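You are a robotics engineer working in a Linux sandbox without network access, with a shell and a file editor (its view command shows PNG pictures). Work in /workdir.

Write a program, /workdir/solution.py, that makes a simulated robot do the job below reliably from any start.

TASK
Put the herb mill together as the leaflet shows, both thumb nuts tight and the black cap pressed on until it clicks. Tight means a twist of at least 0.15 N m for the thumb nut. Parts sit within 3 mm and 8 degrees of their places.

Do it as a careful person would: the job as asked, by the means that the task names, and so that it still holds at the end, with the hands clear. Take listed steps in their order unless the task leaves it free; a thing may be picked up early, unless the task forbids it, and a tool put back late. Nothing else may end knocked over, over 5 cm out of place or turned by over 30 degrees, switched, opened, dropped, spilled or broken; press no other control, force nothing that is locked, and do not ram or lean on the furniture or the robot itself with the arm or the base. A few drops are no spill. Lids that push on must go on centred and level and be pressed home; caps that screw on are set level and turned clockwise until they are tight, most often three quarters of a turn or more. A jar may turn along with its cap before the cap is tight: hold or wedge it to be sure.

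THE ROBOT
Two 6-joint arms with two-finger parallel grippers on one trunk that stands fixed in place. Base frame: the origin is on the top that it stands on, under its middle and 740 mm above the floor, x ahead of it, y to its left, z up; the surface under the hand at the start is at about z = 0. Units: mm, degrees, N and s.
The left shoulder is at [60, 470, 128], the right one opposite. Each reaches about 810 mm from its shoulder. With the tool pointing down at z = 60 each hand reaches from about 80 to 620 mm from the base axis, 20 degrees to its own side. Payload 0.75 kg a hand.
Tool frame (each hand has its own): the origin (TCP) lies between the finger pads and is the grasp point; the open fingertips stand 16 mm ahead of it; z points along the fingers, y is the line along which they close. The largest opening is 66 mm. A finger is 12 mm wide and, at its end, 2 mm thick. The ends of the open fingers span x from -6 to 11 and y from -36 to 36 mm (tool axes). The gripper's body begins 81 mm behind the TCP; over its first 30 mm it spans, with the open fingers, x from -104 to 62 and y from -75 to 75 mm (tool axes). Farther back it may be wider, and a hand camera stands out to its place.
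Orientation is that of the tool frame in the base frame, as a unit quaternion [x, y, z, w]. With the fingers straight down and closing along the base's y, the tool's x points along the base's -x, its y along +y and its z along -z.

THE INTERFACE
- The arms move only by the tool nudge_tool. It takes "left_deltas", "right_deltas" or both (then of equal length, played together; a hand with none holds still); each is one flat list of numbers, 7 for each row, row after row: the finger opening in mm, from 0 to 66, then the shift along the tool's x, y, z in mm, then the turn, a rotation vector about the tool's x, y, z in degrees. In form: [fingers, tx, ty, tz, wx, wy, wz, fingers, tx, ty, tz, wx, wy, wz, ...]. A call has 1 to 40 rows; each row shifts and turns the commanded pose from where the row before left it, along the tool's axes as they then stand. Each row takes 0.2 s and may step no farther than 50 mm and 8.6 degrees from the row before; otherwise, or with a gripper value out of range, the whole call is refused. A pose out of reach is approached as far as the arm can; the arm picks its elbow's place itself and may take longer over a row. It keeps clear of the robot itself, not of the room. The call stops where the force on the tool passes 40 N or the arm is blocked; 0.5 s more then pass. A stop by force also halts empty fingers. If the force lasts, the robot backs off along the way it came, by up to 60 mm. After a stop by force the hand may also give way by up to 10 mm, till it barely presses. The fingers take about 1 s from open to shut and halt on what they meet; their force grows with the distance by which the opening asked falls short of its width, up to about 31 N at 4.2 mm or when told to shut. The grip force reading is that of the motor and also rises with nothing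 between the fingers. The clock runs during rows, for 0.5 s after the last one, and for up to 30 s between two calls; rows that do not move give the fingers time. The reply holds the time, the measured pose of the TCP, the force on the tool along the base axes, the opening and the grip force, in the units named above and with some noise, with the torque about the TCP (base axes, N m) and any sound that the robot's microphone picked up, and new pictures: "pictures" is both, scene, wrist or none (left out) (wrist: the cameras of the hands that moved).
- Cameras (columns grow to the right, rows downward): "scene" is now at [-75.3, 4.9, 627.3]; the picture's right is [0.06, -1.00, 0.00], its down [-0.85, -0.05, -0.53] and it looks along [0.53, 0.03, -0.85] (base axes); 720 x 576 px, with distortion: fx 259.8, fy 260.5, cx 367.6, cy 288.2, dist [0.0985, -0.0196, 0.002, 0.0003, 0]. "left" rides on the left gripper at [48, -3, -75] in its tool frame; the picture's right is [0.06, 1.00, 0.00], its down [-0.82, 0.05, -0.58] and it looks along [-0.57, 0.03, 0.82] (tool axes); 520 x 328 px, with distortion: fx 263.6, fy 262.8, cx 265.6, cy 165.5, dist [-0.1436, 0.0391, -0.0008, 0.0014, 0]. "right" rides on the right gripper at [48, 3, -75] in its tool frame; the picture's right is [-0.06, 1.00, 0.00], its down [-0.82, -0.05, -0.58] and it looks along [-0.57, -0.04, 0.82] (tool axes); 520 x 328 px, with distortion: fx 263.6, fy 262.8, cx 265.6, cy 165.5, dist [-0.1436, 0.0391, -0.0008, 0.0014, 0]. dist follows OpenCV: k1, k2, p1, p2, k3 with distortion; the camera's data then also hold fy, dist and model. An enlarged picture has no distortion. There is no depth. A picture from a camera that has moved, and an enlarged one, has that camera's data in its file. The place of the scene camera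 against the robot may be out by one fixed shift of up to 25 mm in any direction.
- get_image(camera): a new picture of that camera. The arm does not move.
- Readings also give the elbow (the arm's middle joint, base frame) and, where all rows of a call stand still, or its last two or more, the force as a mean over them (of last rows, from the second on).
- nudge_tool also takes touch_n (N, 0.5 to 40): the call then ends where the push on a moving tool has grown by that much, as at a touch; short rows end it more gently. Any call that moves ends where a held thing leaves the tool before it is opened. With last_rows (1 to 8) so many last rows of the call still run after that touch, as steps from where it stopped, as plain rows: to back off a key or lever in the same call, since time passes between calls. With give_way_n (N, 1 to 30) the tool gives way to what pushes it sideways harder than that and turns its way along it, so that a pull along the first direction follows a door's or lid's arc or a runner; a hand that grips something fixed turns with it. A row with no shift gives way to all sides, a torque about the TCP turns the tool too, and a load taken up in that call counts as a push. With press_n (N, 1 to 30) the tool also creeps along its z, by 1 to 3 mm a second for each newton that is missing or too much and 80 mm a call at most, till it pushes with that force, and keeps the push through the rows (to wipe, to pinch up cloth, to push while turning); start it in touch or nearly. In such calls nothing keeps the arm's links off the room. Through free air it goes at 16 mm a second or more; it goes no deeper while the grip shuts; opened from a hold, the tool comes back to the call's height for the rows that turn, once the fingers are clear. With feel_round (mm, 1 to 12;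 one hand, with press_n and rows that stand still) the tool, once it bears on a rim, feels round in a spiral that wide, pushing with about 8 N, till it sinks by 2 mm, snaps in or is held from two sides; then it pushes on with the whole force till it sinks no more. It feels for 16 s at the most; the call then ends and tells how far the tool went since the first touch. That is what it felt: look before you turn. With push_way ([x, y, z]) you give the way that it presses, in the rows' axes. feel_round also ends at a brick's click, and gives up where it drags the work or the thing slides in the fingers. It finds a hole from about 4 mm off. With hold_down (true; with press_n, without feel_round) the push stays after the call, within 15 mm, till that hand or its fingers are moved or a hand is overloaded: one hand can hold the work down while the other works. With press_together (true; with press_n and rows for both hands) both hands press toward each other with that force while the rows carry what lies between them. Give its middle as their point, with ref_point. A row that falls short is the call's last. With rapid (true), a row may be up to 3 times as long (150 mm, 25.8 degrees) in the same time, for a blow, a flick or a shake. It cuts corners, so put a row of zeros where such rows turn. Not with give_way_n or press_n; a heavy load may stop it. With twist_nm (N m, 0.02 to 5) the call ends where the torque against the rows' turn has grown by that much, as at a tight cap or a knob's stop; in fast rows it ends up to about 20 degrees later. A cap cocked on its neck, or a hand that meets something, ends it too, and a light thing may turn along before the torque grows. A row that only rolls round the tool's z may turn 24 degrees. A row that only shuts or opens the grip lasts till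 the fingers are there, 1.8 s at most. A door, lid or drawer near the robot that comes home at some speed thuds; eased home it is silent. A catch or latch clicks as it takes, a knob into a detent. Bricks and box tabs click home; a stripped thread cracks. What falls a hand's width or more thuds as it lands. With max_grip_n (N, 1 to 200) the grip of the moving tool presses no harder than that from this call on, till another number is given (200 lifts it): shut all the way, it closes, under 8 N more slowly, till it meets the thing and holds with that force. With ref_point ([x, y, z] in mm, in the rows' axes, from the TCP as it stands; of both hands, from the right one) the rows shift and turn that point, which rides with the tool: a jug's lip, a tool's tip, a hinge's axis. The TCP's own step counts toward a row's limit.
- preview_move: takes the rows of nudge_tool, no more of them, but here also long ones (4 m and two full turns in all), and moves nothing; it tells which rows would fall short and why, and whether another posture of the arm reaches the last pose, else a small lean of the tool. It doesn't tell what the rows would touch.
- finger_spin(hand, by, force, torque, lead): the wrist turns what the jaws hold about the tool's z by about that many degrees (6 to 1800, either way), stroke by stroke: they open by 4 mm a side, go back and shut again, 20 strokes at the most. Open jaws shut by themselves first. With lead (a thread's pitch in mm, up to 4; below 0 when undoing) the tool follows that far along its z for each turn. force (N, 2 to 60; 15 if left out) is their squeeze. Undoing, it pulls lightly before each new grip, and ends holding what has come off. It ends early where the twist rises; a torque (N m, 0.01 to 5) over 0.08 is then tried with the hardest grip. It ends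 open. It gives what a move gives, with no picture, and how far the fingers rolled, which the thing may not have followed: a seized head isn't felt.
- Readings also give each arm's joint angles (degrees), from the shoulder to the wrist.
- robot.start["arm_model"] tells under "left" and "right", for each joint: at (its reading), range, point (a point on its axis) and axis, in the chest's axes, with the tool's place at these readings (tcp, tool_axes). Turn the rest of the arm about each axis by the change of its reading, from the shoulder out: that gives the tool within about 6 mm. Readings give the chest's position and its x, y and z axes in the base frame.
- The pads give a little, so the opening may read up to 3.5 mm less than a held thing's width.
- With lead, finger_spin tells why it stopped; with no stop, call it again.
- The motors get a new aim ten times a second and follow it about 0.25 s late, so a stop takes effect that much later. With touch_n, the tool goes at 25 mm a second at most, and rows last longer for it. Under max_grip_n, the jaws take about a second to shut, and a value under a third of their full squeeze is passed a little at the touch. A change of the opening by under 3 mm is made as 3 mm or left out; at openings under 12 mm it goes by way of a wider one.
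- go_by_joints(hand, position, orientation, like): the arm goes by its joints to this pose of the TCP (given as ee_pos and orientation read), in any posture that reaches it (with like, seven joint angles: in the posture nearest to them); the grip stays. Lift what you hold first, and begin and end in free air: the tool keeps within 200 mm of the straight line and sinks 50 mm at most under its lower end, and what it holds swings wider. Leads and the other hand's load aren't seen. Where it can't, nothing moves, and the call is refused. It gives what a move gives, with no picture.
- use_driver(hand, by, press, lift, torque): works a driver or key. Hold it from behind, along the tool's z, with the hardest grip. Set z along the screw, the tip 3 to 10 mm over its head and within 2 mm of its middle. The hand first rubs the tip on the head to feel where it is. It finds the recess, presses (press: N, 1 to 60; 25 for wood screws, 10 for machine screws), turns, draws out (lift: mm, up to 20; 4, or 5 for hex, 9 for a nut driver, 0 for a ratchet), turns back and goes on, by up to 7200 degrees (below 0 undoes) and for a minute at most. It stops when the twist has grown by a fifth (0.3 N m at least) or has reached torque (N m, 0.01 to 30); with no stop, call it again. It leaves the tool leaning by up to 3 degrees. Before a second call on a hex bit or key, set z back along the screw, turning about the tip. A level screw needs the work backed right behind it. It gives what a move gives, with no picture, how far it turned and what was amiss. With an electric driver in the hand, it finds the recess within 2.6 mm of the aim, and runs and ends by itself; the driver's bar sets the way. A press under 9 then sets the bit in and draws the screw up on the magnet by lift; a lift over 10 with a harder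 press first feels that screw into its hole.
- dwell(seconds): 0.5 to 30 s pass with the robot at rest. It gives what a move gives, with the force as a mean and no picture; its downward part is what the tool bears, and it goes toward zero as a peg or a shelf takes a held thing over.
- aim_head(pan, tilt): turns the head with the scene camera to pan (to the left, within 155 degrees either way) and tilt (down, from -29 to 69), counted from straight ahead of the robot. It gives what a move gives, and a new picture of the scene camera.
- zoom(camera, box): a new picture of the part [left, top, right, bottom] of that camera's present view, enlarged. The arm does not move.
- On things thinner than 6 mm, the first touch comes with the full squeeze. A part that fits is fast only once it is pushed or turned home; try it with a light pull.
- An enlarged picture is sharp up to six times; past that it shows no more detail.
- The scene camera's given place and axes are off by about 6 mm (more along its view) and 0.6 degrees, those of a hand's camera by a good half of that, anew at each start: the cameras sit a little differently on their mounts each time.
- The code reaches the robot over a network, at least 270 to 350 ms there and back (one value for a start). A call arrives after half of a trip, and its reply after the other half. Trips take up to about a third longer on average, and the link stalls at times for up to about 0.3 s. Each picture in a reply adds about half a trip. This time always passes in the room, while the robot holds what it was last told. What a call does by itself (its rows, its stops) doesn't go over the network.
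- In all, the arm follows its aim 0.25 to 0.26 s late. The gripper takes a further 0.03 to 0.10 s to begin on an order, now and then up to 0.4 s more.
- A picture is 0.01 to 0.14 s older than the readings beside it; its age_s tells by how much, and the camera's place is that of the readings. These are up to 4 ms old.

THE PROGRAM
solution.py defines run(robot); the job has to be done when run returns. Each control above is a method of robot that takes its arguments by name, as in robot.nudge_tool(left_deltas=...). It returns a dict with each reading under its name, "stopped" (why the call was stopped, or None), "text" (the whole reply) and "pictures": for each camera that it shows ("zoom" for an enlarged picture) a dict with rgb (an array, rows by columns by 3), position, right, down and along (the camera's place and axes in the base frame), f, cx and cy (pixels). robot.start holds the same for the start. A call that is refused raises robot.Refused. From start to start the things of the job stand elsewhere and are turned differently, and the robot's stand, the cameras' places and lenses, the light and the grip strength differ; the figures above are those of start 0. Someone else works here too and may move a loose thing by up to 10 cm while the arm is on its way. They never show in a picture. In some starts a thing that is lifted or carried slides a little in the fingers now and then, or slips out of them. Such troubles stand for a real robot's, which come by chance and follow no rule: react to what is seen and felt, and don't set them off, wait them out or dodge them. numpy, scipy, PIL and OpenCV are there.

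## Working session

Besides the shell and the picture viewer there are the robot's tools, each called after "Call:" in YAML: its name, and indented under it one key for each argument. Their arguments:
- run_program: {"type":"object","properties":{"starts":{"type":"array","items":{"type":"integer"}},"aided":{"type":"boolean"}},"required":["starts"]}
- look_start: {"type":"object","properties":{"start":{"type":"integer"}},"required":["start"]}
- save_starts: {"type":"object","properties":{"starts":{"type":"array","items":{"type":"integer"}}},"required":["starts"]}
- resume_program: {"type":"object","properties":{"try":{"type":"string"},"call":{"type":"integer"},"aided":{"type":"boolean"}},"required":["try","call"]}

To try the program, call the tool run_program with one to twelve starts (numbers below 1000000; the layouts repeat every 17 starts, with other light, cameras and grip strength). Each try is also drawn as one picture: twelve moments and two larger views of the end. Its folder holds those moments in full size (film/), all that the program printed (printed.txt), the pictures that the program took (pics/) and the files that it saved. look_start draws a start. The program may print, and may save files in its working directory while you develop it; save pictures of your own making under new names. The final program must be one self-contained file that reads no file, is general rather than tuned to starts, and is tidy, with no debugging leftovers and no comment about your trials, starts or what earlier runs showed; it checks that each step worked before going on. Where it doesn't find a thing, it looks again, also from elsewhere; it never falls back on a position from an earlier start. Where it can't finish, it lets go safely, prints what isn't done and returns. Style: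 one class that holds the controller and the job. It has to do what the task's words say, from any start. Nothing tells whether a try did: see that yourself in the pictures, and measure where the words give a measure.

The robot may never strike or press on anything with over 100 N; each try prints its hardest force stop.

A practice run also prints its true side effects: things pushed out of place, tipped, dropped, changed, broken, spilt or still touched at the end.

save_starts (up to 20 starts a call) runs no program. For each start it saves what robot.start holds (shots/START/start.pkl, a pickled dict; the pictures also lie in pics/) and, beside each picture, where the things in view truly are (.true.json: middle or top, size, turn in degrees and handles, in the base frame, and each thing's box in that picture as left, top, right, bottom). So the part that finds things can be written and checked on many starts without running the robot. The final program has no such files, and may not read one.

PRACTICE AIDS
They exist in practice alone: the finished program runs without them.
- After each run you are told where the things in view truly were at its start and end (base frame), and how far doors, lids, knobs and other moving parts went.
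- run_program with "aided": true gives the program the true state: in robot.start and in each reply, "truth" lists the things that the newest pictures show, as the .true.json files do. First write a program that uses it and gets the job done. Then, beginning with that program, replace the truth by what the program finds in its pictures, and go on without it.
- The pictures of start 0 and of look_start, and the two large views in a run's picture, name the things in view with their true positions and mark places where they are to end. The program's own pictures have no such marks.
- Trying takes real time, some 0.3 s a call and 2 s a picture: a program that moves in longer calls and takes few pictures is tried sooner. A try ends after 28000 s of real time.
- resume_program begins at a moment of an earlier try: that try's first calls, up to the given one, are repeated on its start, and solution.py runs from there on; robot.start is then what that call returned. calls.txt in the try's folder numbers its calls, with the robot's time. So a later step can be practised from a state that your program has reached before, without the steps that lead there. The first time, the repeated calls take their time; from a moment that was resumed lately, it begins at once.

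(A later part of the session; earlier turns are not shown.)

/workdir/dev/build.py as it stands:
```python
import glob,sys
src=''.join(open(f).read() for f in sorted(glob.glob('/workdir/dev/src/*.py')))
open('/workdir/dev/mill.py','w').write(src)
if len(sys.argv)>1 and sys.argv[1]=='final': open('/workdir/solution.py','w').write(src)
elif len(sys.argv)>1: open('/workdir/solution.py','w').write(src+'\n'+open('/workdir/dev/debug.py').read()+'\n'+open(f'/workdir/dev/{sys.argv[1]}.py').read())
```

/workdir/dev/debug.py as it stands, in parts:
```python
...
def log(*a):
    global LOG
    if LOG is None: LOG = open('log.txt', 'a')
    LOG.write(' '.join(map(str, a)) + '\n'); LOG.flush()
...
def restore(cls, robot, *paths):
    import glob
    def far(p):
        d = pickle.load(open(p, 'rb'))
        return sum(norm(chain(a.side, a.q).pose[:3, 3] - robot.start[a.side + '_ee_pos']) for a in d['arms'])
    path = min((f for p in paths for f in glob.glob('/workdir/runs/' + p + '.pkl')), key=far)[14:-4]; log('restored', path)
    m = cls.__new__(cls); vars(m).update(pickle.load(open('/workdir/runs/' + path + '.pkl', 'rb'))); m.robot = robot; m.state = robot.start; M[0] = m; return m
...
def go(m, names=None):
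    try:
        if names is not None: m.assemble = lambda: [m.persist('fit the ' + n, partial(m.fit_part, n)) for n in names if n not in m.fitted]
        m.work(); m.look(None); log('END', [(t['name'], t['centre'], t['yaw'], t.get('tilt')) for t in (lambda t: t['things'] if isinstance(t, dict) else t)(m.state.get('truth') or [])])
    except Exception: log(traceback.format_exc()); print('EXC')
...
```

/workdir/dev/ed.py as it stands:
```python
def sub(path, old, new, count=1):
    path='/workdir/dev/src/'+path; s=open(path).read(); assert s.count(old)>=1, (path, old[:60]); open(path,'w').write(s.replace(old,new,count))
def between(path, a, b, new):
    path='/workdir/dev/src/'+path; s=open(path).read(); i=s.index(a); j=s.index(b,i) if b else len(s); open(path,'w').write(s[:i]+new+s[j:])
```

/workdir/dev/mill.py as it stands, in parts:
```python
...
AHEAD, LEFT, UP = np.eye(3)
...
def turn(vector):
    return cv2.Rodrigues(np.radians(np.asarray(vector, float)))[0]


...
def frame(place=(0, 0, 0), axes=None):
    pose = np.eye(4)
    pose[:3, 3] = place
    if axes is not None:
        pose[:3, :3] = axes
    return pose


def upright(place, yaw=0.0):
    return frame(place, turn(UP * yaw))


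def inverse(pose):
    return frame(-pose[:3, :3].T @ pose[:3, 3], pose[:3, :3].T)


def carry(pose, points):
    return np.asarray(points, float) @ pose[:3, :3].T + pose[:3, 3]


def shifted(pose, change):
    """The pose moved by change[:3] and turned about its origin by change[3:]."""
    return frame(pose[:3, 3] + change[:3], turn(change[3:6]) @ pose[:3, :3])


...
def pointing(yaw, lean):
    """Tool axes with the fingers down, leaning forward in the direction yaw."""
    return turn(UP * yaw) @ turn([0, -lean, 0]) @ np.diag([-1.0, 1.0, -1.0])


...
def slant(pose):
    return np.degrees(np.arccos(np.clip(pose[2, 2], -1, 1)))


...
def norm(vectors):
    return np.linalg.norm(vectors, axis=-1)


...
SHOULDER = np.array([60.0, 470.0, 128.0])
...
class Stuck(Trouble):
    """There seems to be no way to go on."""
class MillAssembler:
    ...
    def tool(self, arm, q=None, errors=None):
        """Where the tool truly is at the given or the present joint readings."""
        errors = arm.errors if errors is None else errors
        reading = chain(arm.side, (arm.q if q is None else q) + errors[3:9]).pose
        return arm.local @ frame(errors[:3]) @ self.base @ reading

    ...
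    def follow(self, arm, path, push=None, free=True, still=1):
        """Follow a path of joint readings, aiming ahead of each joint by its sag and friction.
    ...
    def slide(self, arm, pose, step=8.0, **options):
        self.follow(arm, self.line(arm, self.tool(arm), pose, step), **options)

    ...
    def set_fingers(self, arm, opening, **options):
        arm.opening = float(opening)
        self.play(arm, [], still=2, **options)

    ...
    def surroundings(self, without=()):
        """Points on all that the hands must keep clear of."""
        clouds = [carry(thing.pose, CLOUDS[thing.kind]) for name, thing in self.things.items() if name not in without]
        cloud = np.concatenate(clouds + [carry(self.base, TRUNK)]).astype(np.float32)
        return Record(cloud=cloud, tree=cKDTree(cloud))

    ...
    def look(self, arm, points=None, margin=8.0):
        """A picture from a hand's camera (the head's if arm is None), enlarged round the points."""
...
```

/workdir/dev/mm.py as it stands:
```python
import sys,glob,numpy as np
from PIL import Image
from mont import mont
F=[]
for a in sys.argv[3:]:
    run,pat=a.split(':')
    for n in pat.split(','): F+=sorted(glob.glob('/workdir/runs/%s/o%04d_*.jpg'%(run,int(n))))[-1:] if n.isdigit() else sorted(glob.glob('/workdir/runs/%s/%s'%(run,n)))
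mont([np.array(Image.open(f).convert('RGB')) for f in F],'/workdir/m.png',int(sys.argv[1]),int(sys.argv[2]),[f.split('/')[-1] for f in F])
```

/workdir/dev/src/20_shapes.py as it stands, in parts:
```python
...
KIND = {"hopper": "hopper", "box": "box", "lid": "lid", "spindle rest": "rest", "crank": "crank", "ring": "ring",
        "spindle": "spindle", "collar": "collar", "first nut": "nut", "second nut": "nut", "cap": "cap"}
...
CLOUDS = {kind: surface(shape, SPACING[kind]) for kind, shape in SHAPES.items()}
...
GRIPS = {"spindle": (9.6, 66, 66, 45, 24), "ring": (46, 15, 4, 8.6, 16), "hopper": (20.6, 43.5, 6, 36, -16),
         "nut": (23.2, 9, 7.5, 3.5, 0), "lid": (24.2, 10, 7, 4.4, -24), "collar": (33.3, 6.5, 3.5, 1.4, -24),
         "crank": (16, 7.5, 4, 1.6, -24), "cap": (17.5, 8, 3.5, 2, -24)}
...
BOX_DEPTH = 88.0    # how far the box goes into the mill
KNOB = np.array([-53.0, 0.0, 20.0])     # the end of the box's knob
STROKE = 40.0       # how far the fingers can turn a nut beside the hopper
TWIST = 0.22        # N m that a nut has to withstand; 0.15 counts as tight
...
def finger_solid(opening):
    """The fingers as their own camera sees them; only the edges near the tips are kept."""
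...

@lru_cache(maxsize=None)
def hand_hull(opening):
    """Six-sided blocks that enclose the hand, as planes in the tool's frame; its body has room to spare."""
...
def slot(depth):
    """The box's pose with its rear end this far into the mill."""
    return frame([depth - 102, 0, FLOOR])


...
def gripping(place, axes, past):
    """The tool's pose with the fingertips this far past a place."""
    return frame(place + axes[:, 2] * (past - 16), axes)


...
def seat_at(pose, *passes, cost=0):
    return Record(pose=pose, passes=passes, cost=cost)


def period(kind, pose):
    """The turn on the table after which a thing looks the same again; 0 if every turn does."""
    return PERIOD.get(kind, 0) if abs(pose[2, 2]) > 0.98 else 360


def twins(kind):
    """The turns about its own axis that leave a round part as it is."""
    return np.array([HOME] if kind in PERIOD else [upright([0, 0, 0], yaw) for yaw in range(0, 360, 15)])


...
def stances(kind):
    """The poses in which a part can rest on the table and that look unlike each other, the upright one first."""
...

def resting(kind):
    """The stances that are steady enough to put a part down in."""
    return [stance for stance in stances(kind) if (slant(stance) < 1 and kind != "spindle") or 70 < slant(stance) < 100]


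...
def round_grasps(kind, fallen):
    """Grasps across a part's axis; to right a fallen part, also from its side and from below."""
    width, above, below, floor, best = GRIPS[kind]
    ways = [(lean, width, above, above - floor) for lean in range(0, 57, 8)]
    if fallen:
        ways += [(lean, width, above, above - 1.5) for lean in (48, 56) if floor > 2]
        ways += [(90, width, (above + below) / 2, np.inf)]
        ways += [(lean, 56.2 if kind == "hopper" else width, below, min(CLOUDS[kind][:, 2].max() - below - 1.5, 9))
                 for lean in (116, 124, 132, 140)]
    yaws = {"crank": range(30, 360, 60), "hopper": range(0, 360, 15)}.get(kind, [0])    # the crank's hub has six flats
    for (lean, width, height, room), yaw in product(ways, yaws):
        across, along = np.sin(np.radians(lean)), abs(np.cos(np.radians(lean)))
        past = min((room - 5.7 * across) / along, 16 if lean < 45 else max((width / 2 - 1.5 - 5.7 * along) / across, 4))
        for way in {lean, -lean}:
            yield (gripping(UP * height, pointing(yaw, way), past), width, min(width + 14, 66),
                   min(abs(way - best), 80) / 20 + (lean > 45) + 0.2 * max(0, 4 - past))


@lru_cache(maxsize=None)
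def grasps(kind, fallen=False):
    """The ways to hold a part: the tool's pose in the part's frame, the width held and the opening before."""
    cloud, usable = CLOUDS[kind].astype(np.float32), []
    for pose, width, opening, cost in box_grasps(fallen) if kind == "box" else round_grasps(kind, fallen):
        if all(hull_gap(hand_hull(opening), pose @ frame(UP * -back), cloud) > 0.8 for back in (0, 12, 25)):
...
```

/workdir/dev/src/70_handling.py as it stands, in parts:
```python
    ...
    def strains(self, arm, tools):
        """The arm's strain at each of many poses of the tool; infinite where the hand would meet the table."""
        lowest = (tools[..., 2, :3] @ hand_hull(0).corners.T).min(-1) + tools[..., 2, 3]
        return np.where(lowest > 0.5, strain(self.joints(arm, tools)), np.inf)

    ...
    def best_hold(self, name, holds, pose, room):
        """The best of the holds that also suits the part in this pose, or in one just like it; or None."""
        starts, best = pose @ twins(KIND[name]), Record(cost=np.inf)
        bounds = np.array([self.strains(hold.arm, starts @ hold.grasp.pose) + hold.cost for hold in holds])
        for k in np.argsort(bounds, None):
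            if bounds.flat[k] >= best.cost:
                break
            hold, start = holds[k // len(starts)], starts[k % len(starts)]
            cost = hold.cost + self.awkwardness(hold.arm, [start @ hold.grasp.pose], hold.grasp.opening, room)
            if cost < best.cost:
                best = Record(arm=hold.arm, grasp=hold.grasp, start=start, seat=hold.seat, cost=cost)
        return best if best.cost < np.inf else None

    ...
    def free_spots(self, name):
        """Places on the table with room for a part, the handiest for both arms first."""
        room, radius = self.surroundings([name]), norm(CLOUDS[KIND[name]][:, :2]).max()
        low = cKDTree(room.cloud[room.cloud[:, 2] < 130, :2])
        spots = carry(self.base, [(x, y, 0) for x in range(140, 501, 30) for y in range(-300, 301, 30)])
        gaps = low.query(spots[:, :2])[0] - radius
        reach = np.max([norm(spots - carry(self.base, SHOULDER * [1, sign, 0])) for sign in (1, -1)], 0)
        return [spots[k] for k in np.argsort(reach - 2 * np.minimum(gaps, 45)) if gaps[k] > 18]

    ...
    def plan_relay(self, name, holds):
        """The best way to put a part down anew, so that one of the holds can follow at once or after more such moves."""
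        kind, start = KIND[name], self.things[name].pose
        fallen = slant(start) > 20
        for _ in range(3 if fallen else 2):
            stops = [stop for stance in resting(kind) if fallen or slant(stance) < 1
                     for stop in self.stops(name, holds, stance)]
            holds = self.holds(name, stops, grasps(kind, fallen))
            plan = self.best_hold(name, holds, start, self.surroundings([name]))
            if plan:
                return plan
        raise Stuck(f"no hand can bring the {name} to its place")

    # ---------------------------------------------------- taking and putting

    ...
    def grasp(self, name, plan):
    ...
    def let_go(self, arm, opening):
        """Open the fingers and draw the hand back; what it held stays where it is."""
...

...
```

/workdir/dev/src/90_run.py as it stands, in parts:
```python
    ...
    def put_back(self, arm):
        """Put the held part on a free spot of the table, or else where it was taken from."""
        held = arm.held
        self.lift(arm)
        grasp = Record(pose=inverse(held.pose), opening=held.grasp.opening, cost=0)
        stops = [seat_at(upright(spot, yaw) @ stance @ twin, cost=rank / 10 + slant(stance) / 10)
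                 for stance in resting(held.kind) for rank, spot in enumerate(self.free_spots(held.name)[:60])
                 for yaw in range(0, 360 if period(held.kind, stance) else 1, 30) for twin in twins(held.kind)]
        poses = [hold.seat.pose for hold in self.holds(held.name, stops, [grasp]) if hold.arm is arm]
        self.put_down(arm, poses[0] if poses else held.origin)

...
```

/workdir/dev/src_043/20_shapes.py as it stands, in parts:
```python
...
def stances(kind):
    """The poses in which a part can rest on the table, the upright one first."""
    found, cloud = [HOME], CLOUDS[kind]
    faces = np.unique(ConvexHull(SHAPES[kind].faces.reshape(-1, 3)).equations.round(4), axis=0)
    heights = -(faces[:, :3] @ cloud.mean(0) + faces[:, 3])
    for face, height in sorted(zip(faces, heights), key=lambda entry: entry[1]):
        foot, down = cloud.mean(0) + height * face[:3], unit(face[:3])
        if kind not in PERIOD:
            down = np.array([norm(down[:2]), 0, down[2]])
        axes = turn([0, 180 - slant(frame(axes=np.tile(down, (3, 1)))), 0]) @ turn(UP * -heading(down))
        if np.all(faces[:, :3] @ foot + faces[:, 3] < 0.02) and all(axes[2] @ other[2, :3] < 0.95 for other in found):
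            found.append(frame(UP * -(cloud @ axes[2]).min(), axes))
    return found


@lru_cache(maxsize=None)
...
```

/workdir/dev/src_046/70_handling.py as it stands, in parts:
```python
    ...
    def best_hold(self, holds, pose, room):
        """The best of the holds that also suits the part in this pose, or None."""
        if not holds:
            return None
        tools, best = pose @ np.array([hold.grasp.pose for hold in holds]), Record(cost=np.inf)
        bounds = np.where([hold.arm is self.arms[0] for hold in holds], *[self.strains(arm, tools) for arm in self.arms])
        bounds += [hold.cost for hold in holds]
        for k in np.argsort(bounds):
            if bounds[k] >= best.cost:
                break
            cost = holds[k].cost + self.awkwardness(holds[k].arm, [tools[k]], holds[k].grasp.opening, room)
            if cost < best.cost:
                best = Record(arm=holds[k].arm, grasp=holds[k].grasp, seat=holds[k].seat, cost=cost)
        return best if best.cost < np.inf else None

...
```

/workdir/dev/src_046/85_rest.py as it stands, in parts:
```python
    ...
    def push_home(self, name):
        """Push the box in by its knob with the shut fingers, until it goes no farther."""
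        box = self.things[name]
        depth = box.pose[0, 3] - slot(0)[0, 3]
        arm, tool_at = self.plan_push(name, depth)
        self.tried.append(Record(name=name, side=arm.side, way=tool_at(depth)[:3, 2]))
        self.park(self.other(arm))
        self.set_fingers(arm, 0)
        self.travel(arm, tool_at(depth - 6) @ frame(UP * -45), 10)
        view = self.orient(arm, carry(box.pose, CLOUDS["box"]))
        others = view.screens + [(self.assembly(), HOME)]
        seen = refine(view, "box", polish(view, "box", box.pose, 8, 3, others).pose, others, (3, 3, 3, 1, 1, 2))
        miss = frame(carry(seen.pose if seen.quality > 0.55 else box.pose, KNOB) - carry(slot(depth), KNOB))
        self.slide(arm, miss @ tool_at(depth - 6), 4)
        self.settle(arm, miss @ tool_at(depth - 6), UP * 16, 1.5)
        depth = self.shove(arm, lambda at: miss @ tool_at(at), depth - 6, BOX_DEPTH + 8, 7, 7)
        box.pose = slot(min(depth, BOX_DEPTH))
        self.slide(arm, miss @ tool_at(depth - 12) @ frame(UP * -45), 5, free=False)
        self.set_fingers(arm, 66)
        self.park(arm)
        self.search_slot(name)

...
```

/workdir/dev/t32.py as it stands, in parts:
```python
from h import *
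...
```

View /workdir/m.png

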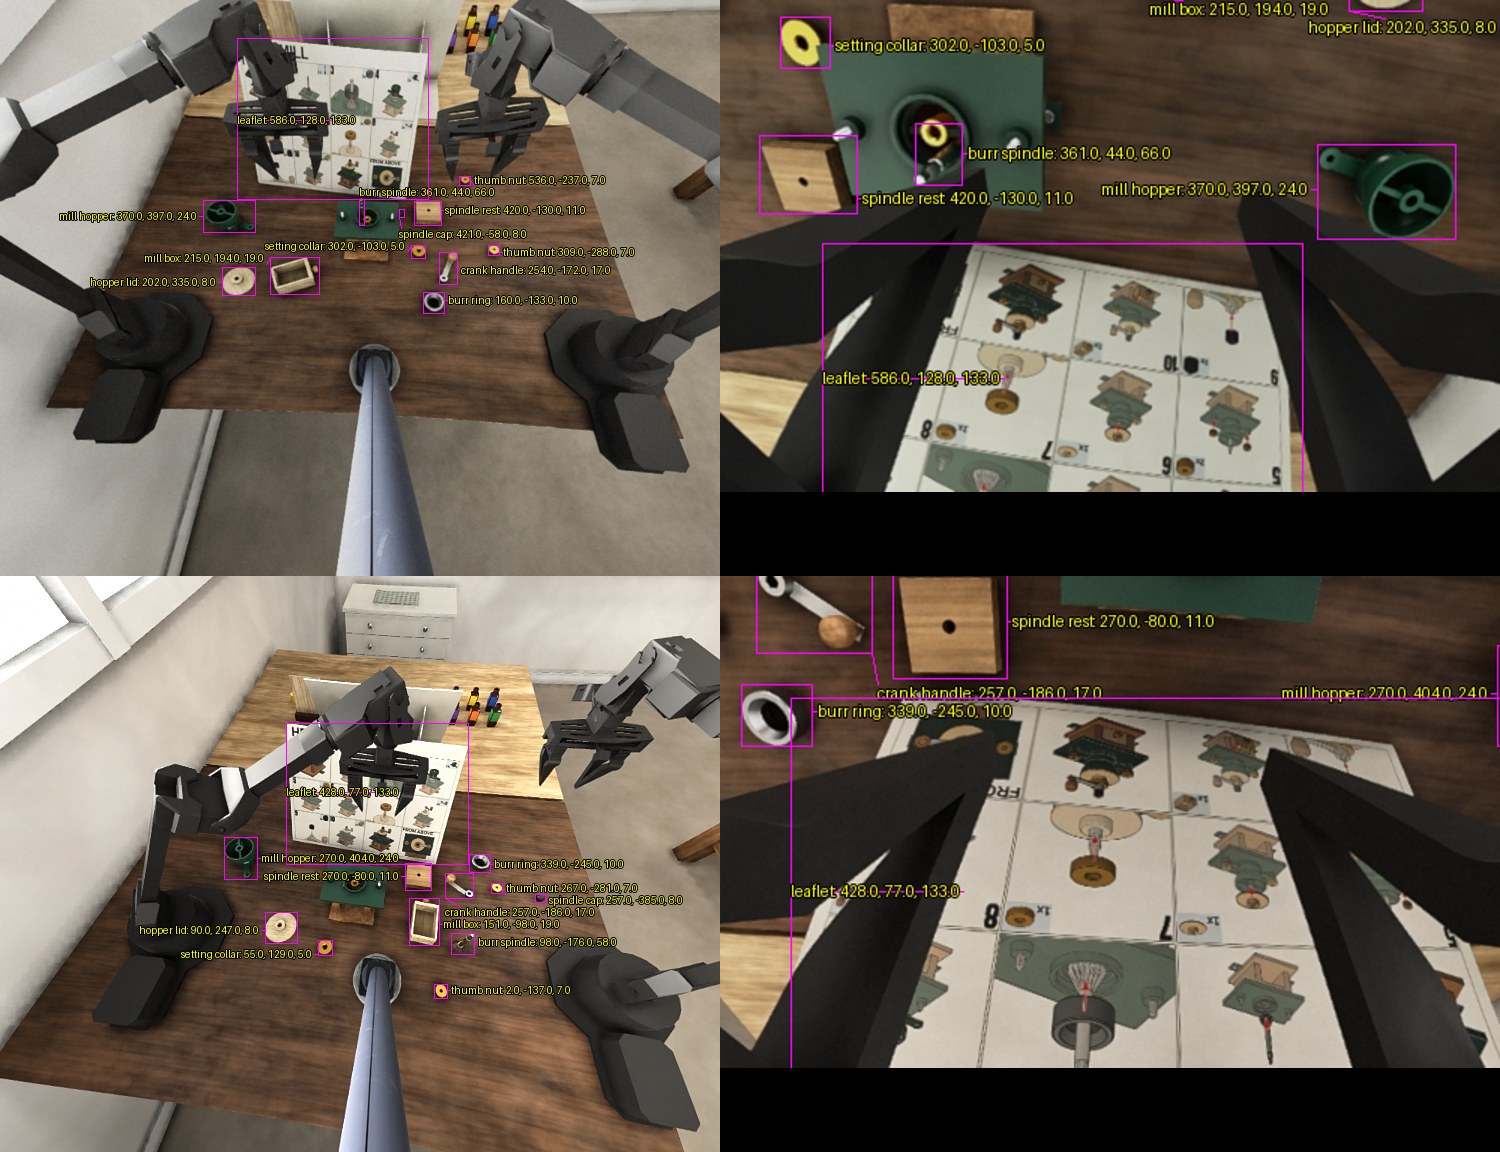

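```bash
cd /workdir/dev; python3 - <<'E'
from ed import *
sub('20_shapes.py','''def resting(kind):
    """The stances that are steady enough to put a part down in."""
    return [stance for stance in stances(kind) if (slant(stance) < 1 and kind != "spindle") or 70 < slant(stance) < 100]
''','''def resting(kind, pose):
    """The steady stances to put a part down in that lead no farther from upright than its pose is."""
    return [stance for stance in stances(kind) if slant(stance) < slant(pose) + 20 and (
        70 < slant(stance) < 100 or (kind != "spindle" and abs(stance[2, 2]) > 0.85))]
''')
between('20_shapes.py','    width, above, below, floor, best = GRIPS[kind]','@lru_cache(maxsize=None)\ndef grasps','''    width, above, below, floor, best = GRIPS[kind]
    yaws = {"crank": range(30, 360, 60), "hopper": range(0, 360, 15)}.get(kind, [0])    # the crank's hub has six flats
    ways = [(range(0, 57, 8), yaws, width, UP * above, above - floor)]
    if fallen:
        ways += [((48, 56) * (floor > 2), yaws, width, UP * above, above - 1.5),
                 ((90,), yaws, width, UP * (above + below) / 2, np.inf),
                 ((116, 124, 132, 140, 160, 180), yaws, 56.2 if kind == "hopper" else width, UP * below,
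                  min(CLOUDS[kind][:, 2].max() - below - 1.5, 9))]
    if fallen and kind == "crank":
        ways += [(range(0, 181, 12), range(0, 360, 30), 21.7, CRANK_KNOB, 9)]
    for leans, yaws, width, place, room in ways:
        for lean, yaw in product(leans, yaws):
            across, along = np.sin(np.radians(lean)), abs(np.cos(np.radians(lean)))
            past = min((room - 5.7 * across) / along,
                       max((width / 2 - 1.5 - 5.7 * along) / across, 4) if across > 0.7 else 16)
            for way in {lean, -lean}:
                yield (gripping(place, pointing(yaw, way), past), width, min(width + 14, 66),
                       min(abs(way - best), 80) / 20 + (lean > 45) + 0.2 * max(0, 4 - past))


''')
sub('20_shapes.py','''STROKE = 40.0 ''','''CRANK_KNOB = np.array([57.6, 0.0, 22.6])    # the middle of the crank's knob
STROKE = 40.0 ''')
between('70_handling.py','        starts, best = pose @ twins','        for k in np.argsort(bounds, None)','''        if not holds:
            return None
        starts, best = pose @ twins(KIND[name]), Record(cost=np.inf)
        tools = starts @ np.array([[hold.grasp.pose] for hold in holds])
        bounds = np.where([[hold.arm is self.arms[0]] for hold in holds], *[self.strains(arm, tools) for arm in self.arms])
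        bounds += [[hold.cost] for hold in holds]
''')
between('70_handling.py','        spots = carry(self.base, [(x, y, 0) for x in range(140','    # ---------------------------------------------------- taking','''        spots = carry(self.base, [(x, y, 0) for x in range(140, 531, 30) for y in range(-390, 391, 30)])
        gaps = low.query(spots[:, :2])[0] - radius
        reach = np.max([norm(spots - carry(self.base, SHOULDER * [1, sign, 0])) for sign in (1, -1)], 0)
        return [spots[k] for k in np.argsort(reach - 2 * np.minimum(gaps, 45)) if gaps[k] > 18]

    def stops(self, name, holds, stance):
        """Seats on the table, in the stance and well spread, from which one of the holds can take a part up."""
        room, found, used = self.surroundings([name]), [], []
        for spot in self.free_spots(name):
            if len(used) < 16 and all(norm(spot - other) > 15 + 9 * len(used) for other in used):
                for yaw in range(0, 360 if period(KIND[name], stance) else 1, 30):
                    pose = upright(spot, yaw) @ stance
                    hold = self.best_hold(name, holds, pose, room)
                    if hold:
                        found += [seat_at(twin, cost=hold.cost + slant(stance) / 10) for twin in pose @ twins(KIND[name])]
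                if found and np.allclose(found[-1].pose[:2, 3], pose[:2, 3], atol=12):
                    used.append(spot)
        return found

    def plan_relay(self, name, holds):
        """The best way to put a part down anew, so that one of the holds can follow at once or after more such moves."""
        kind, start = KIND[name], self.things[name].pose
        fallen = slant(start) > 20
        for _ in range(4 if fallen else 2):
            stops = [stop for stance in resting(kind, start) for stop in self.stops(name, holds, stance)]
            holds = self.holds(name, stops, grasps(kind, fallen))
            plan = self.best_hold(name, holds, start, self.surroundings([name]))
            if plan:
                return plan
        raise Stuck(f"no hand can bring the {name} to its place")

''')
between('70_handling.py','            if len(used) < 16 and all','        return found\n\n    def plan_relay','''            if len(used) == 16 or any(norm(spot - other) < 15 + 7 * len(used) for other in used):
                continue
            poses = [upright(spot, yaw) @ stance for yaw in range(0, 360 if period(KIND[name], stance) else 1, 30)]
            plans = [plan for plan in (self.best_hold(name, holds, pose, room) for pose in poses) if plan]
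            found += [seat_at(twin, cost=plan.cost + slant(stance) / 10)
                      for plan in plans for twin in plan.start @ twins(KIND[name])]
            if plans:
                used.append(spot)
''')
sub('90_run.py','for stance in resting(held.kind) for','for stance in resting(held.kind, held.origin) or resting(held.kind, frame(axes=turn(AHEAD * 90))) for')
sub('85_rest.py','''BOX_DEPTH + 8, 7, 7)
        box.pose = slot(min(depth, BOX_DEPTH))
        self.slide(arm, miss @ tool_at(depth - 12) @ frame(UP * -45), 5, free=False)
''','''BOX_DEPTH + 8, 7, limit)
        box.pose = slot(min(depth, BOX_DEPTH))
        self.slide(arm, miss @ tool_at(depth - 14), 4, free=False)
        self.let_go(arm, 8)
''')
sub('85_rest.py','''        self.tried.append(Record(name=name, side=arm.side, way=tool_at(depth)[:3, 2]))
''','''        limit = min(1.3 * sum(tried.name == name for tried in self.tried) ** 2, 7)
        self.tried.append(Record(name=name, side=arm.side, way=tool_at(depth)[:3, 2]))
''')
sub('20_shapes.py','''    return [stance for stance in stances(kind) if slant(stance) < slant(pose) + 20 and (
        70 < slant(stance) < 100 or (kind != "spindle" and abs(stance[2, 2]) > 0.85))]
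''','''    if kind == "spindle":       # it topples from its tip
        return stances(kind)[1:]
    return [stance for stance in stances(kind)
            if slant(stance) < slant(pose) + 20 and (70 < slant(stance) < 100 or abs(stance[2, 2]) > 0.85)]
''')
sub('90_run.py',' or resting(held.kind, frame(axes=turn(AHEAD * 90))) for',' for')
sub('70_handling.py','''        fallen = slant(start) > 20
''','''        fallen = slant(start) > 20 or kind == "spindle"
''')
E
cat > x12.py <<'E'
def run(robot):
    m=restore(Debug,robot,'046_start19/st/trouble609'); a=m.arms[0]
    m.tell(a,'stuck'); m.look(a); m.look(a,carry(m.tool(a),finger_solid(20).points),15); m.look(None,carry(slot(80),CLOUDS['box']),10)
    for op in (8,20,40):
        m.set_fingers(a,op); m.tell(a,'open'); m.look(a,carry(m.tool(a),finger_solid(20).points),15); m.truth('box')
        try: m.let_go(a,op); log('FREE'); break
        except Trouble as t: log(t)
    go(m)
E
python3 build.py x12; (python3 t32.py 4 > a.txt 2>&1 &) ; (python3 t32.py 5 > b.txt 2>&1 &)
```

```text
(no output)
```

Call:
resume_program:
  try: "046_start19"
  call: 609
  aided: true

```text
start 19: the program ran to its end; ended at 1477 s after 35 calls; force stops 14, the hardest at 45 N; side effects: hm drawer is still touched; picture: runs/049_start19/film.png
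truly, at the start (base frame, mm): mill box middle [350.0, 251.0, 19.0], turned -70.0 degrees; burr spindle middle [343.0, 167.0, 58.0], turned -142.0 degrees; burr ring middle [359.0, -283.0, 10.0], turned -108.0 degrees; mill hopper middle [559.0, 344.0, 24.0], turned 126.0 degrees; hopper lid middle [239.0, 402.0, 8.0], turned 176.0 degrees; setting collar middle [261.0, -264.0, 5.0], turned -103.0 degrees; crank handle middle [417.0, -465.0, 17.0], turned 43.0 degrees; thumb nut middle [403.0, -392.0, 7.0], turned -158.0 degrees; thumb nut middle [184.0, -57.0, 7.0], turned 16.0 degrees; spindle cap middle [226.0, -25.0, 8.0], turned -159.0 degrees; spindle rest middle [420.0, -130.0, 11.0], turned -90.0 degrees; leaflet middle [600.0, 7.0, 133.0], turned -80.0 degrees
truly, at the end (base frame, mm): mill box middle [328.0, 30.0, 28.0], turned -92.0 degrees; mill hopper middle [350.0, 29.0, 100.0], turned 90.0 degrees; hopper lid middle [349.0, 29.0, 132.0], turned -78.0 degrees; setting collar middle [349.0, 29.0, 144.0], turned -179.0 degrees; crank handle middle [348.0, -2.0, 165.0], turned -92.0 degrees; thumb nut middle [350.0, -30.0, 89.0], turned -84.0 degrees; thumb nut middle [350.0, 90.0, 89.0], turned 1.0 degrees; spindle cap middle [349.0, 29.0, 169.0], turned -174.0 degrees; spindle rest middle [420.0, -130.0, 11.0], turned -90.0 degrees; leaflet middle [600.0, 7.0, 133.0], turned -80.0 degrees
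Attempt 1 to find the mill and its parts failed: the left arm was stopped: stopped in row 4 (left hand): the force on the tool passed its limit at 45 N (the readings are from after the stop); the commanded pose is now the measured one.
Attempt 2 to find the mill and its parts failed: the left arm was stopped: stopped in row 7 (left hand): the force on the tool passed its limit at 40 N (the readings are from after the stop); the commanded pose is now the measured one.
Attempt 3 to find the mill and its parts failed: the left arm was stopped: stopped in row 7 (left hand): the force on the tool passed its limit at 40 N (the readings are from after the stop); the commanded pose is now the measured one.
Attempt 4 to find the mill and its parts failed: the left arm was stopped: stopped in row 7 (left hand): the force on the tool passed its limit at 40 N (the readings are from after the stop); the commanded pose is now the measured one.
Attempt 5 to find the mill and its parts failed: the left arm was stopped: stopped in row 7 (left hand): the force on the tool passed its limit at 40 N (the readings are from after the stop); the commanded pose is now the measured one.
Attempt 6 to find the mill and its parts failed: the left arm was stopped: stopped in row 7 (left hand): the force on the tool passed its limit at 40 N (the readings are from after the stop); the commanded pose is now the measured one.
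Attempt 7 to find the mill and its parts failed: the left arm was stopped: stopped in row 8 (left hand): the force on the tool passed its limit at 40 N (the readings are from after the stop); the commanded pose is now the measured one.
Attempt 8 to find the mill and its parts failed: the left arm was stopped: stopped in row 7 (left hand): the force on the tool passed its limit at 40 N (the readings are from after the stop); the commanded pose is now the measured one.
Attempt 9 to find the mill and its parts failed: the left arm was stopped: stopped in row 7 (left hand): the force on the tool passed its limit at 40 N (the readings are from after the stop); the commanded pose is now the measured one.
Giving up: it was not possible to find the mill and its parts.
Not done: box.
```

```bash
cd /workdir/dev; head -24 ../runs/049_start19/log.txt | cut -c1-200; ls ../runs/049_start19/pics | grep png; python3 mm.py 3 520 '049_start19:pics/*zoom.png'; cat a.txt b.txt
```

```text
restored 046_start19/st/trouble609
 #609 stuck t1426 tool [-81.9   5.8  40.3] F [ 0.2 -1.8 -3.4] Mz 0.01 w 0.0 lag [0. 0. 0. 0. 0. 0.]
 #613 open t1428 tool [-84.7   6.6  38.1] F [-0.4  1.1 -2.9] Mz 0.03 w 7.6 lag [-0.3 -0.2 -0.  -0.3 -0.4  0. ]
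   truth {'box': '[-18.   0.   8.] yaw -1 tilt 1'}
  #616 nudge_tool stopped in row 8 (left hand): the force on the tool passed its limit at 40 N (the readings are from after the stop); the commanded pose is now the measured one
the left arm was stopped: stopped in row 8 (left hand): the force on the tool passed its limit at 40 N (the readings are from after the stop); the commanded pose is now the measured one
 #617 open t1434 tool [-88.9   8.5  35.9] F [-0.1 -1.  -0.4] Mz 0.17 w 19.3 lag [-0.3 -0.1 -0.2 -0.1 -0.1 -0.5]
   truth {'box': '[-18.  -1.   8.] yaw 0 tilt 1'}
  #620 nudge_tool stopped in row 8 (left hand): the force on the tool passed its limit at 40 N (the readings are from after the stop); the commanded pose is now the measured one
the left arm was stopped: stopped in row 8 (left hand): the force on the tool passed its limit at 40 N (the readings are from after the stop); the commanded pose is now the measured one
 #621 open t1439 tool [-94.9  11.6  31.8] F [-2.4  2.1 -3. ] Mz 0.00 w 39.1 lag [-0.5 -0.3 -0.1 -0.5 -0.5 -0.2]
   truth {'box': '[-16.  -1.   8.] yaw 1 tilt 1'}
  #624 nudge_tool stopped in row 8 (left hand): the force on the tool passed its limit at 40 N (the readings are from after the stop); the commanded pose is now the measured one
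the left arm was stopped: stopped in row 8 (left hand): the force on the tool passed its limit at 40 N (the readings are from after the stop); the commanded pose is now the measured one
  #625 nudge_tool stopped in row 4 (left hand): the force on the tool passed its limit at 45 N (the readings are from after the stop); the commanded pose is now the measured one
PRINT Attempt 1 to find the mill and its parts failed: the left arm was stopped: stopped in row 4 (left hand): the force on the tool passed its limit at 45 N (the readings are from after the stop); th
  #627 nudge_tool stopped in row 7 (left hand): the force on the tool passed its limit at 40 N (the readings are from after the stop); the commanded pose is now the measured one
PRINT Attempt 2 to find the mill and its parts failed: the left arm was stopped: stopped in row 7 (left hand): the force on the tool passed its limit at 40 N (the readings are from after the stop); th
  #629 nudge_tool stopped in row 7 (left hand): the force on the tool passed its limit at 40 N (the readings are from after the stop); the commanded pose is now the measured one
PRINT Attempt 3 to find the mill and its parts failed: the left arm was stopped: stopped in row 7 (left hand): the force on the tool passed its limit at 40 N (the readings are from after the stop); th
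  #631 nudge_tool stopped in row 7 (left hand): the force on the tool passed its limit at 40 N (the readings are from after the stop); the commanded pose is now the measured one
PRINT Attempt 4 to find the mill and its parts failed: the left arm was stopped: stopped in row 7 (left hand): the force on the tool passed its limit at 40 N (the readings are from after the stop); th
  #633 nudge_tool stopped in row 7 (left hand): the force on the tool passed its limit at 40 N (the readings are from after the stop); the commanded pose is now the measured one
PRINT Attempt 5 to find the mill and its parts failed: the left arm was stopped: stopped in row 7 (left hand): the force on the tool passed its limit at 40 N (the readings are from after the stop); th
669_left.png
670_zoom.png
671_zoom.png
673_zoom.png
677_zoom.png
681_zoom.png
704_scene.png
spindle t97 at [ -52. -178.]: r90(w10,c18)->t97 r56(w10,c3)->t0 DONE 21s
ring t180 at [-152. -309.]: r132(w46,c19)->t90 r32(w46,c4)->t0 DONE 49s
ring t90 at [-152. -309.]: r40(w46,c2)->t0 DONE 0s
hopper t180 at [ 37. 383.]: STUCK 216s
hopper t77 at [ 37. 383.]: l24(w21,c4)->t0 DONE 0s
hopper t77 at [ 37. 383.]: STUCK 171s
hopper t77 at [ 37. 383.]: l32(w21,c4)->t0 DONE 0s
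hopper t77 at [ 37. 383.]: STUCK 164s
first nut t180 at [  53. -290.]: r132(w23,c23)->t90 r40(w23,c7)->t0 r0(w23,c5)->t0 DONE 40s
first nut t44 at [  53. -290.]: r24(w23,c7)->t0 r0(w23,c5)->t0 DONE 8s
first nut t90 at [  53. -290.]: r40(w23,c8)->t0 r0(w23,c5)->t0 DONE 16s
lid t180 at [ 54. 198.]: STUCK 12s
collar t90 at [-191.   -8.]: r124(w33,c18)->t90 r40(w33,c2)->t0 DONE 23s
crank t74 at [ 83. -85.]: r60(w22,c19)->t74 r24(w22,c5)->t0 r24(w16,c4)->t0 DONE 62s
crank t74 at [ 83. -85.]: STUCK 153s
crank t161 at [ 83. -85.]: STUCK 219s
crank t152 at [ 83. -85.]: STUCK 245s
crank t152 at [ 83. -85.]: STUCK 300s
cap t180 at [-17. 104.]: l132(w18,c23)->t90 r48(w18,c5)->t0 DONE 31s
cap t90 at [-17. 104.]: l132(w18,c24)->t90 r48(w18,c5)->t0 DONE 26s
cap t136 at [-17. 104.]: STUCK 152s
box t180 at [-128.  139.]: l168(w58,c26)->t90 l56(w58,c14)->t0 l7(w58,c11)->t0 DONE 52s
139.]: STUCK 330s
box t90 at [-128.  139.]: l21(w8,c13)->t0 DONE 0s
box t90 at [-128.  139.]: l77(w58,c28)->t90 l21(w8,c13)->t0 DONE 81s
box t90 at [-128.  139.]: l77(w58,c30)->t90 l42(w58,c15)->t0 r35(w8,c14)->t0 DONE 256s
spindle t97 at [126. -45.]: r90(w10,c18)->t97 r56(w10,c4)->t0 DONE 24s
ring t180 at [-132.   11.]: l160(w46,c43)->t180 r132(w46,c18)->t90 r40(w46,c3)->t0 DONE 223s
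ring t90 at [-132.   11.]: l90(w46,c21)->t90 l48(w46,c4)->t0 DONE 62s
hopper t180 at [ 96. 204.]: STUCK 145s
hopper t77 at [ 96. 204.]: l32(w21,c6)->t0 DONE 0s
hopper t77 at [ 96. 204.]: l32(w21,c4)->t0 DONE 0s
hopper t77 at [ 96. 204.]: STUCK 133s
hopper t77 at [ 96. 204.]: l32(w21,c6)->t0 DONE 0s
first nut t180 at [  35. -332.]: r132(w23,c23)->t90 r40(w23,c8)->t0 l0(w23,c5)->t0 DONE 49s
first nut t44 at [  35. -332.]: r0(w23,c8)->t0 DONE 0s
first nut t90 at [  35. -332.]: r48(w23,c11)->t0 l0(w23,c5)->t0 DONE 10s
lid t180 at [-94. 331.]: STUCK 12s
collar t90 at [-186. -265.]: r116(w33,c18)->t90 r40(w33,c2)->t0 DONE 21s
crank t74 at [-158.  -83.]: l72(w22,c14)->t74 l24(w22,c2)->t0 l24(w16,c1)->t0 DONE 64s
crank t74 at [-158.  -83.]: r24(w22,c8)->t0 l16(w16,c6)->t0 DONE 11s
crank t161 at [-158.  -83.]: STUCK 194s
crank t152 at [-158.  -83.]: STUCK 185s
crank t152 at [-158.  -83.]: STUCK 189s
cap t180 at [  41. -428.]: r132(w18,c18)->t90 r40(w18,c2)->t0 DONE 29s
cap t90 at [  41. -428.]: r48(w18,c7)->t0 DONE 0s
cap t136 at [  41. -428.]: r124(w18,c17)->t90 r40(w18,c2)->t0 DONE 28s
box t180 at [-104.  156.]: l161(w58,c28)->t90 l49(w58,c17)->t0 l21(w8,c15)->t0 DONE 148s
box t90 at [-104.  156.]: STUCK 223s
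box t90 at [-104.  156.]: l21(w8,c16)->t0 DONE 0s
box t90 at [-104.  156.]: l126(w58,c28)->t90 l21(w8,c16)->t0 DONE 33s
box t90 at [-104.  156.]: l84(w58,c30)->t90 l35(w58,c16)->t0 l21(w8,c15)->t0 DONE 135s
```

View /workdir/m.png

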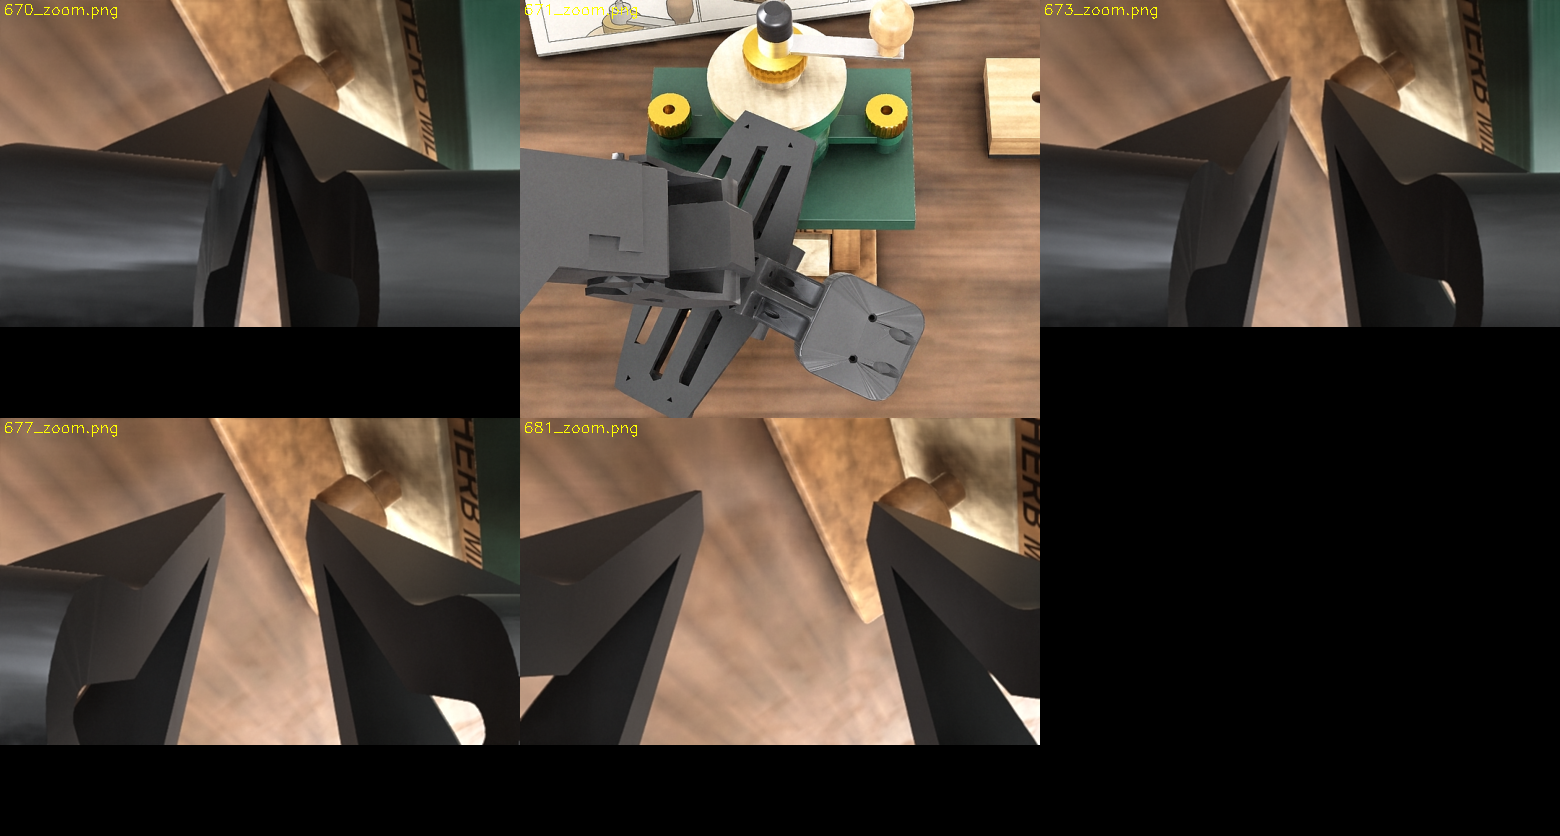

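```bash
cd /workdir/dev; cat > x12.py <<'E'
def run(robot):
    m=restore(Debug,robot,'046_start19/st/trouble609'); a=m.arms[0]
    def show(tag):
        m.tell(a,tag); m.look(a,carry(m.tool(a),finger_solid(20).points),15); m.truth('box')
    def mv(d,tag):
        try: m.slide(a,shifted(m.tool(a),np.array(d,float)),3,free=False)
        except Trouble as t: log(t)
        show(tag)
    home=m.tool(a)
    mv([-25,0,0,0,0,0],'back')
    for d in ([0,0,-14],[0,25,0],[0,-25,0]):
        try: m.slide(a,home,3,free=False)
        except Trouble as t: log(t)
        mv(d+[0,0,0],str(d)); m.follow(a,[a.q],free=False); mv([-15,0,0,0,0,0],'back')
    for ax in ([0,0,25],[0,0,-25],[0,-20,0],[20,0,0],[-20,0,0]):
        try:
            m.slide(a,home,3,free=False); P=frame(carry(m.tool(a),UP*14)); m.slide(a,P@frame(axes=turn(ax))@inverse(P)@m.tool(a),3,free=False)
        except Trouble as t: log(t)
        show(str(ax)); mv([-15,0,0,0,0,0],'back')
E
python3 build.py x12
```

```text
(no output)
```

Call:
resume_program:
  try: "046_start19"
  call: 609
  aided: true

```text
start 19: the program ran to its end; ended at 1492 s after 45 calls; force stops 3, the hardest at 40 N; side effects: hm drawer is still touched; picture: runs/050_start19/film.png
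truly, at the start (base frame, mm): mill box middle [350.0, 251.0, 19.0], turned -70.0 degrees; burr spindle middle [343.0, 167.0, 58.0], turned -142.0 degrees; burr ring middle [359.0, -283.0, 10.0], turned -108.0 degrees; mill hopper middle [559.0, 344.0, 24.0], turned 126.0 degrees; hopper lid middle [239.0, 402.0, 8.0], turned 176.0 degrees; setting collar middle [261.0, -264.0, 5.0], turned -103.0 degrees; crank handle middle [417.0, -465.0, 17.0], turned 43.0 degrees; thumb nut middle [403.0, -392.0, 7.0], turned -158.0 degrees; thumb nut middle [184.0, -57.0, 7.0], turned 16.0 degrees; spindle cap middle [226.0, -25.0, 8.0], turned -159.0 degrees; spindle rest middle [420.0, -130.0, 11.0], turned -90.0 degrees; leaflet middle [600.0, 7.0, 133.0], turned -80.0 degrees
truly, at the end (base frame, mm): mill box middle [321.0, 31.0, 29.0], turned -90.0 degrees; mill hopper middle [350.0, 29.0, 100.0], turned 90.0 degrees; hopper lid middle [349.0, 29.0, 132.0], turned -78.0 degrees; setting collar middle [349.0, 29.0, 144.0], turned -179.0 degrees; crank handle middle [348.0, -2.0, 165.0], turned -92.0 degrees; thumb nut middle [350.0, -30.0, 89.0], turned -84.0 degrees; thumb nut middle [350.0, 90.0, 89.0], turned 1.0 degrees; spindle cap middle [349.0, 29.0, 169.0], turned -174.0 degrees; spindle rest middle [420.0, -130.0, 11.0], turned -90.0 degrees; leaflet middle [600.0, 7.0, 133.0], turned -80.0 degrees
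```

```bash
cd /workdir/dev; cat ../runs/050_start19/log.txt | cut -c1-170; python3 mm.py 5 310 '050_start19:pics/*zoom.png'
```

```text
restored 046_start19/st/trouble609
 #610 back t1429 tool [-82.9   6.4  40.1] F [ 18.3 -21.  -17.2] Mz -0.16 w 0.0 lag [ 3.  -2.5  1.1  1.3  0.8  0.4]
   truth {'box': '[-20.   0.   8.] yaw -2 tilt 2'}
 #613 [0, 0, -14] t1433 tool [-81.4   2.8  37.4] F [-3.2  3.6  9.2] Mz 0.06 w 0.0 lag [-0.2  0.7  0.5  0.4 -1.1  0.2]
   truth {'box': '[-18.   0.   8.] yaw 2 tilt 0'}
 #616 back t1437 tool [-86.8   4.8  40.2] F [ 5.6 -5.6 -6.6] Mz -0.01 w 0.0 lag [ 1.3 -1.6  0.3  0.4 -0.3  0.4]
   truth {'box': '[-23.   1.   8.] yaw 0 tilt 2'}
  #619 nudge_tool stopped in row 11 (left hand): the force on the tool passed its limit at 40 N (the readings are from after the stop); the commanded pose is now the meas
the left arm was stopped: stopped in row 11 (left hand): the force on the tool passed its limit at 40 N (the readings are from after the stop); the commanded pose is now 
 #619 [0, 25, 0] t1442 tool [-89.1   7.9  43.1] F [ 0.3 -1.7 -4.6] Mz -0.12 w 0.0 lag [0. 0. 0. 0. 0. 0.]
   truth {'box': '[-26.   0.   8.] yaw -2 tilt 2'}
 #622 back t1446 tool [-89.4   8.1  43. ] F [ 13.7 -16.6 -16.8] Mz -0.20 w 0.0 lag [ 2.1 -2.1  0.7  0.   0.3  0.7]
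   truth {'box': '[-26.   0.   8.] yaw -2 tilt 2'}
  #625 nudge_tool stopped in row 11 (left hand): the force on the tool passed its limit at 40 N (the readings are from after the stop); the commanded pose is now the meas
the left arm was stopped: stopped in row 11 (left hand): the force on the tool passed its limit at 40 N (the readings are from after the stop); the commanded pose is now 
 #625 [0, -25, 0] t1451 tool [-84.8   2.1  39.2] F [-0.5 -1.3  1.6] Mz 0.11 w 0.0 lag [0. 0. 0. 0. 0. 0.]
   truth {'box': '[-22.   0.   8.] yaw 2 tilt 0'}
 #628 back t1455 tool [-92.7   2.2  43.7] F [ 6.4 -7.9 -6.1] Mz -0.10 w 0.0 lag [ 1.1 -1.3 -0.   0.2  0.3  0.5]
   truth {'box': '[-30.   0.   8.] yaw 2 tilt 2'}
 #631 [0, 0, 25] t1460 tool [-85.6   0.3  43.2] F [ 0.7  3.8 -8.4] Mz -0.14 w 0.0 lag [ 0.7 -0.3 -0.9 -0.4  0.4  0.3]
   truth {'box': '[-24.   0.   8.] yaw 1 tilt 2'}
 #633 back t1462 tool [-87.5   2.5  43.4] F [  8.7 -11.2 -11.4] Mz -0.13 w 0.0 lag [ 1.9 -1.9  0.3  0.   0.3  0.6]
   truth {'box': '[-27.   1.   8.] yaw 0 tilt 2'}
 #636 [0, 0, -25] t1468 tool [-88.3   8.1  43.6] F [-1.3  1.6 -2.2] Mz 0.09 w 0.0 lag [-0.4 -1.  -0.4 -0.1 -1.1 -0.3]
   truth {'box': '[-25.   0.   8.] yaw 2 tilt 2'}
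 #638 back t1470 tool [-91.   11.1  43.9] F [ 8.  -7.3 -9. ] Mz -0.07 w 0.0 lag [ 2.  -1.6  0.1 -0.7  0.   1.3]
   truth {'box': '[-28.   1.   8.] yaw 0 tilt 2'}
  #641 nudge_tool left hand out of reach, approached as far as the arm can: row 5 (row 5: the arm would meet the robot's body; short by 1.0 mm and 4.0 degrees)
the left arm was stopped: out of reach
 #641 [0, -20, 0] t1475 tool [-89.7   4.   41. ] F [ 1.7  0.1 -6.7] Mz 0.01 w 0.0 lag [0. 0. 0. 0. 0. 0.]
   truth {'box': '[-24.  -1.   8.] yaw 1 tilt 2'}
  #643 nudge_tool left hand out of reach, approached as far as the arm can: row 1 (row 1: the arm would meet the robot's body; short by 13.0 mm and 2.0 degrees)
the left arm was stopped: out of reach
 #643 back t1476 tool [-89.8   4.1  40.8] F [ 0.2 -0.3 -4.1] Mz 0.02 w 0.0 lag [0. 0. 0. 0. 0. 0.]
   truth {'box': '[-24.  -1.   8.] yaw 1 tilt 2'}
 #646 [20, 0, 0] t1481 tool [-87.6  -1.1  41.6] F [ -1.    6.2 -12.3] Mz -0.07 w 0.0 lag [ 0.3 -0.4 -1.2  0.1  0.3 -0.2]
   truth {'box': '[-24.   0.   8.] yaw 1 tilt 2'}
 #648 back t1484 tool [-88.8   0.   41.7] F [  9.7 -10.4 -12.4] Mz -0.09 w 0.0 lag [ 1.8 -2.2  0.5  0.6  0.4  0.6]
   truth {'box': '[-26.   0.   8.] yaw 1 tilt 2'}
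 #651 [-20, 0, 0] t1488 tool [-89.4   7.8  44.1] F [-2.6  5.5 -2.8] Mz 0.11 w 0.0 lag [-0.6 -0.9 -0.3  0.2 -0.9  0.2]
   truth {'box': '[-25.   0.   8.] yaw 2 tilt 2'}
 #653 back t1491 tool [-92.5  10.5  44.3] F [  8.3  -7.3 -11. ] Mz -0.07 w 0.0 lag [ 1.8 -1.6  0.4 -0.8 -0.2  2. ]
   truth {'box': '[-29.   1.   8.] yaw 0 tilt 2'}
```

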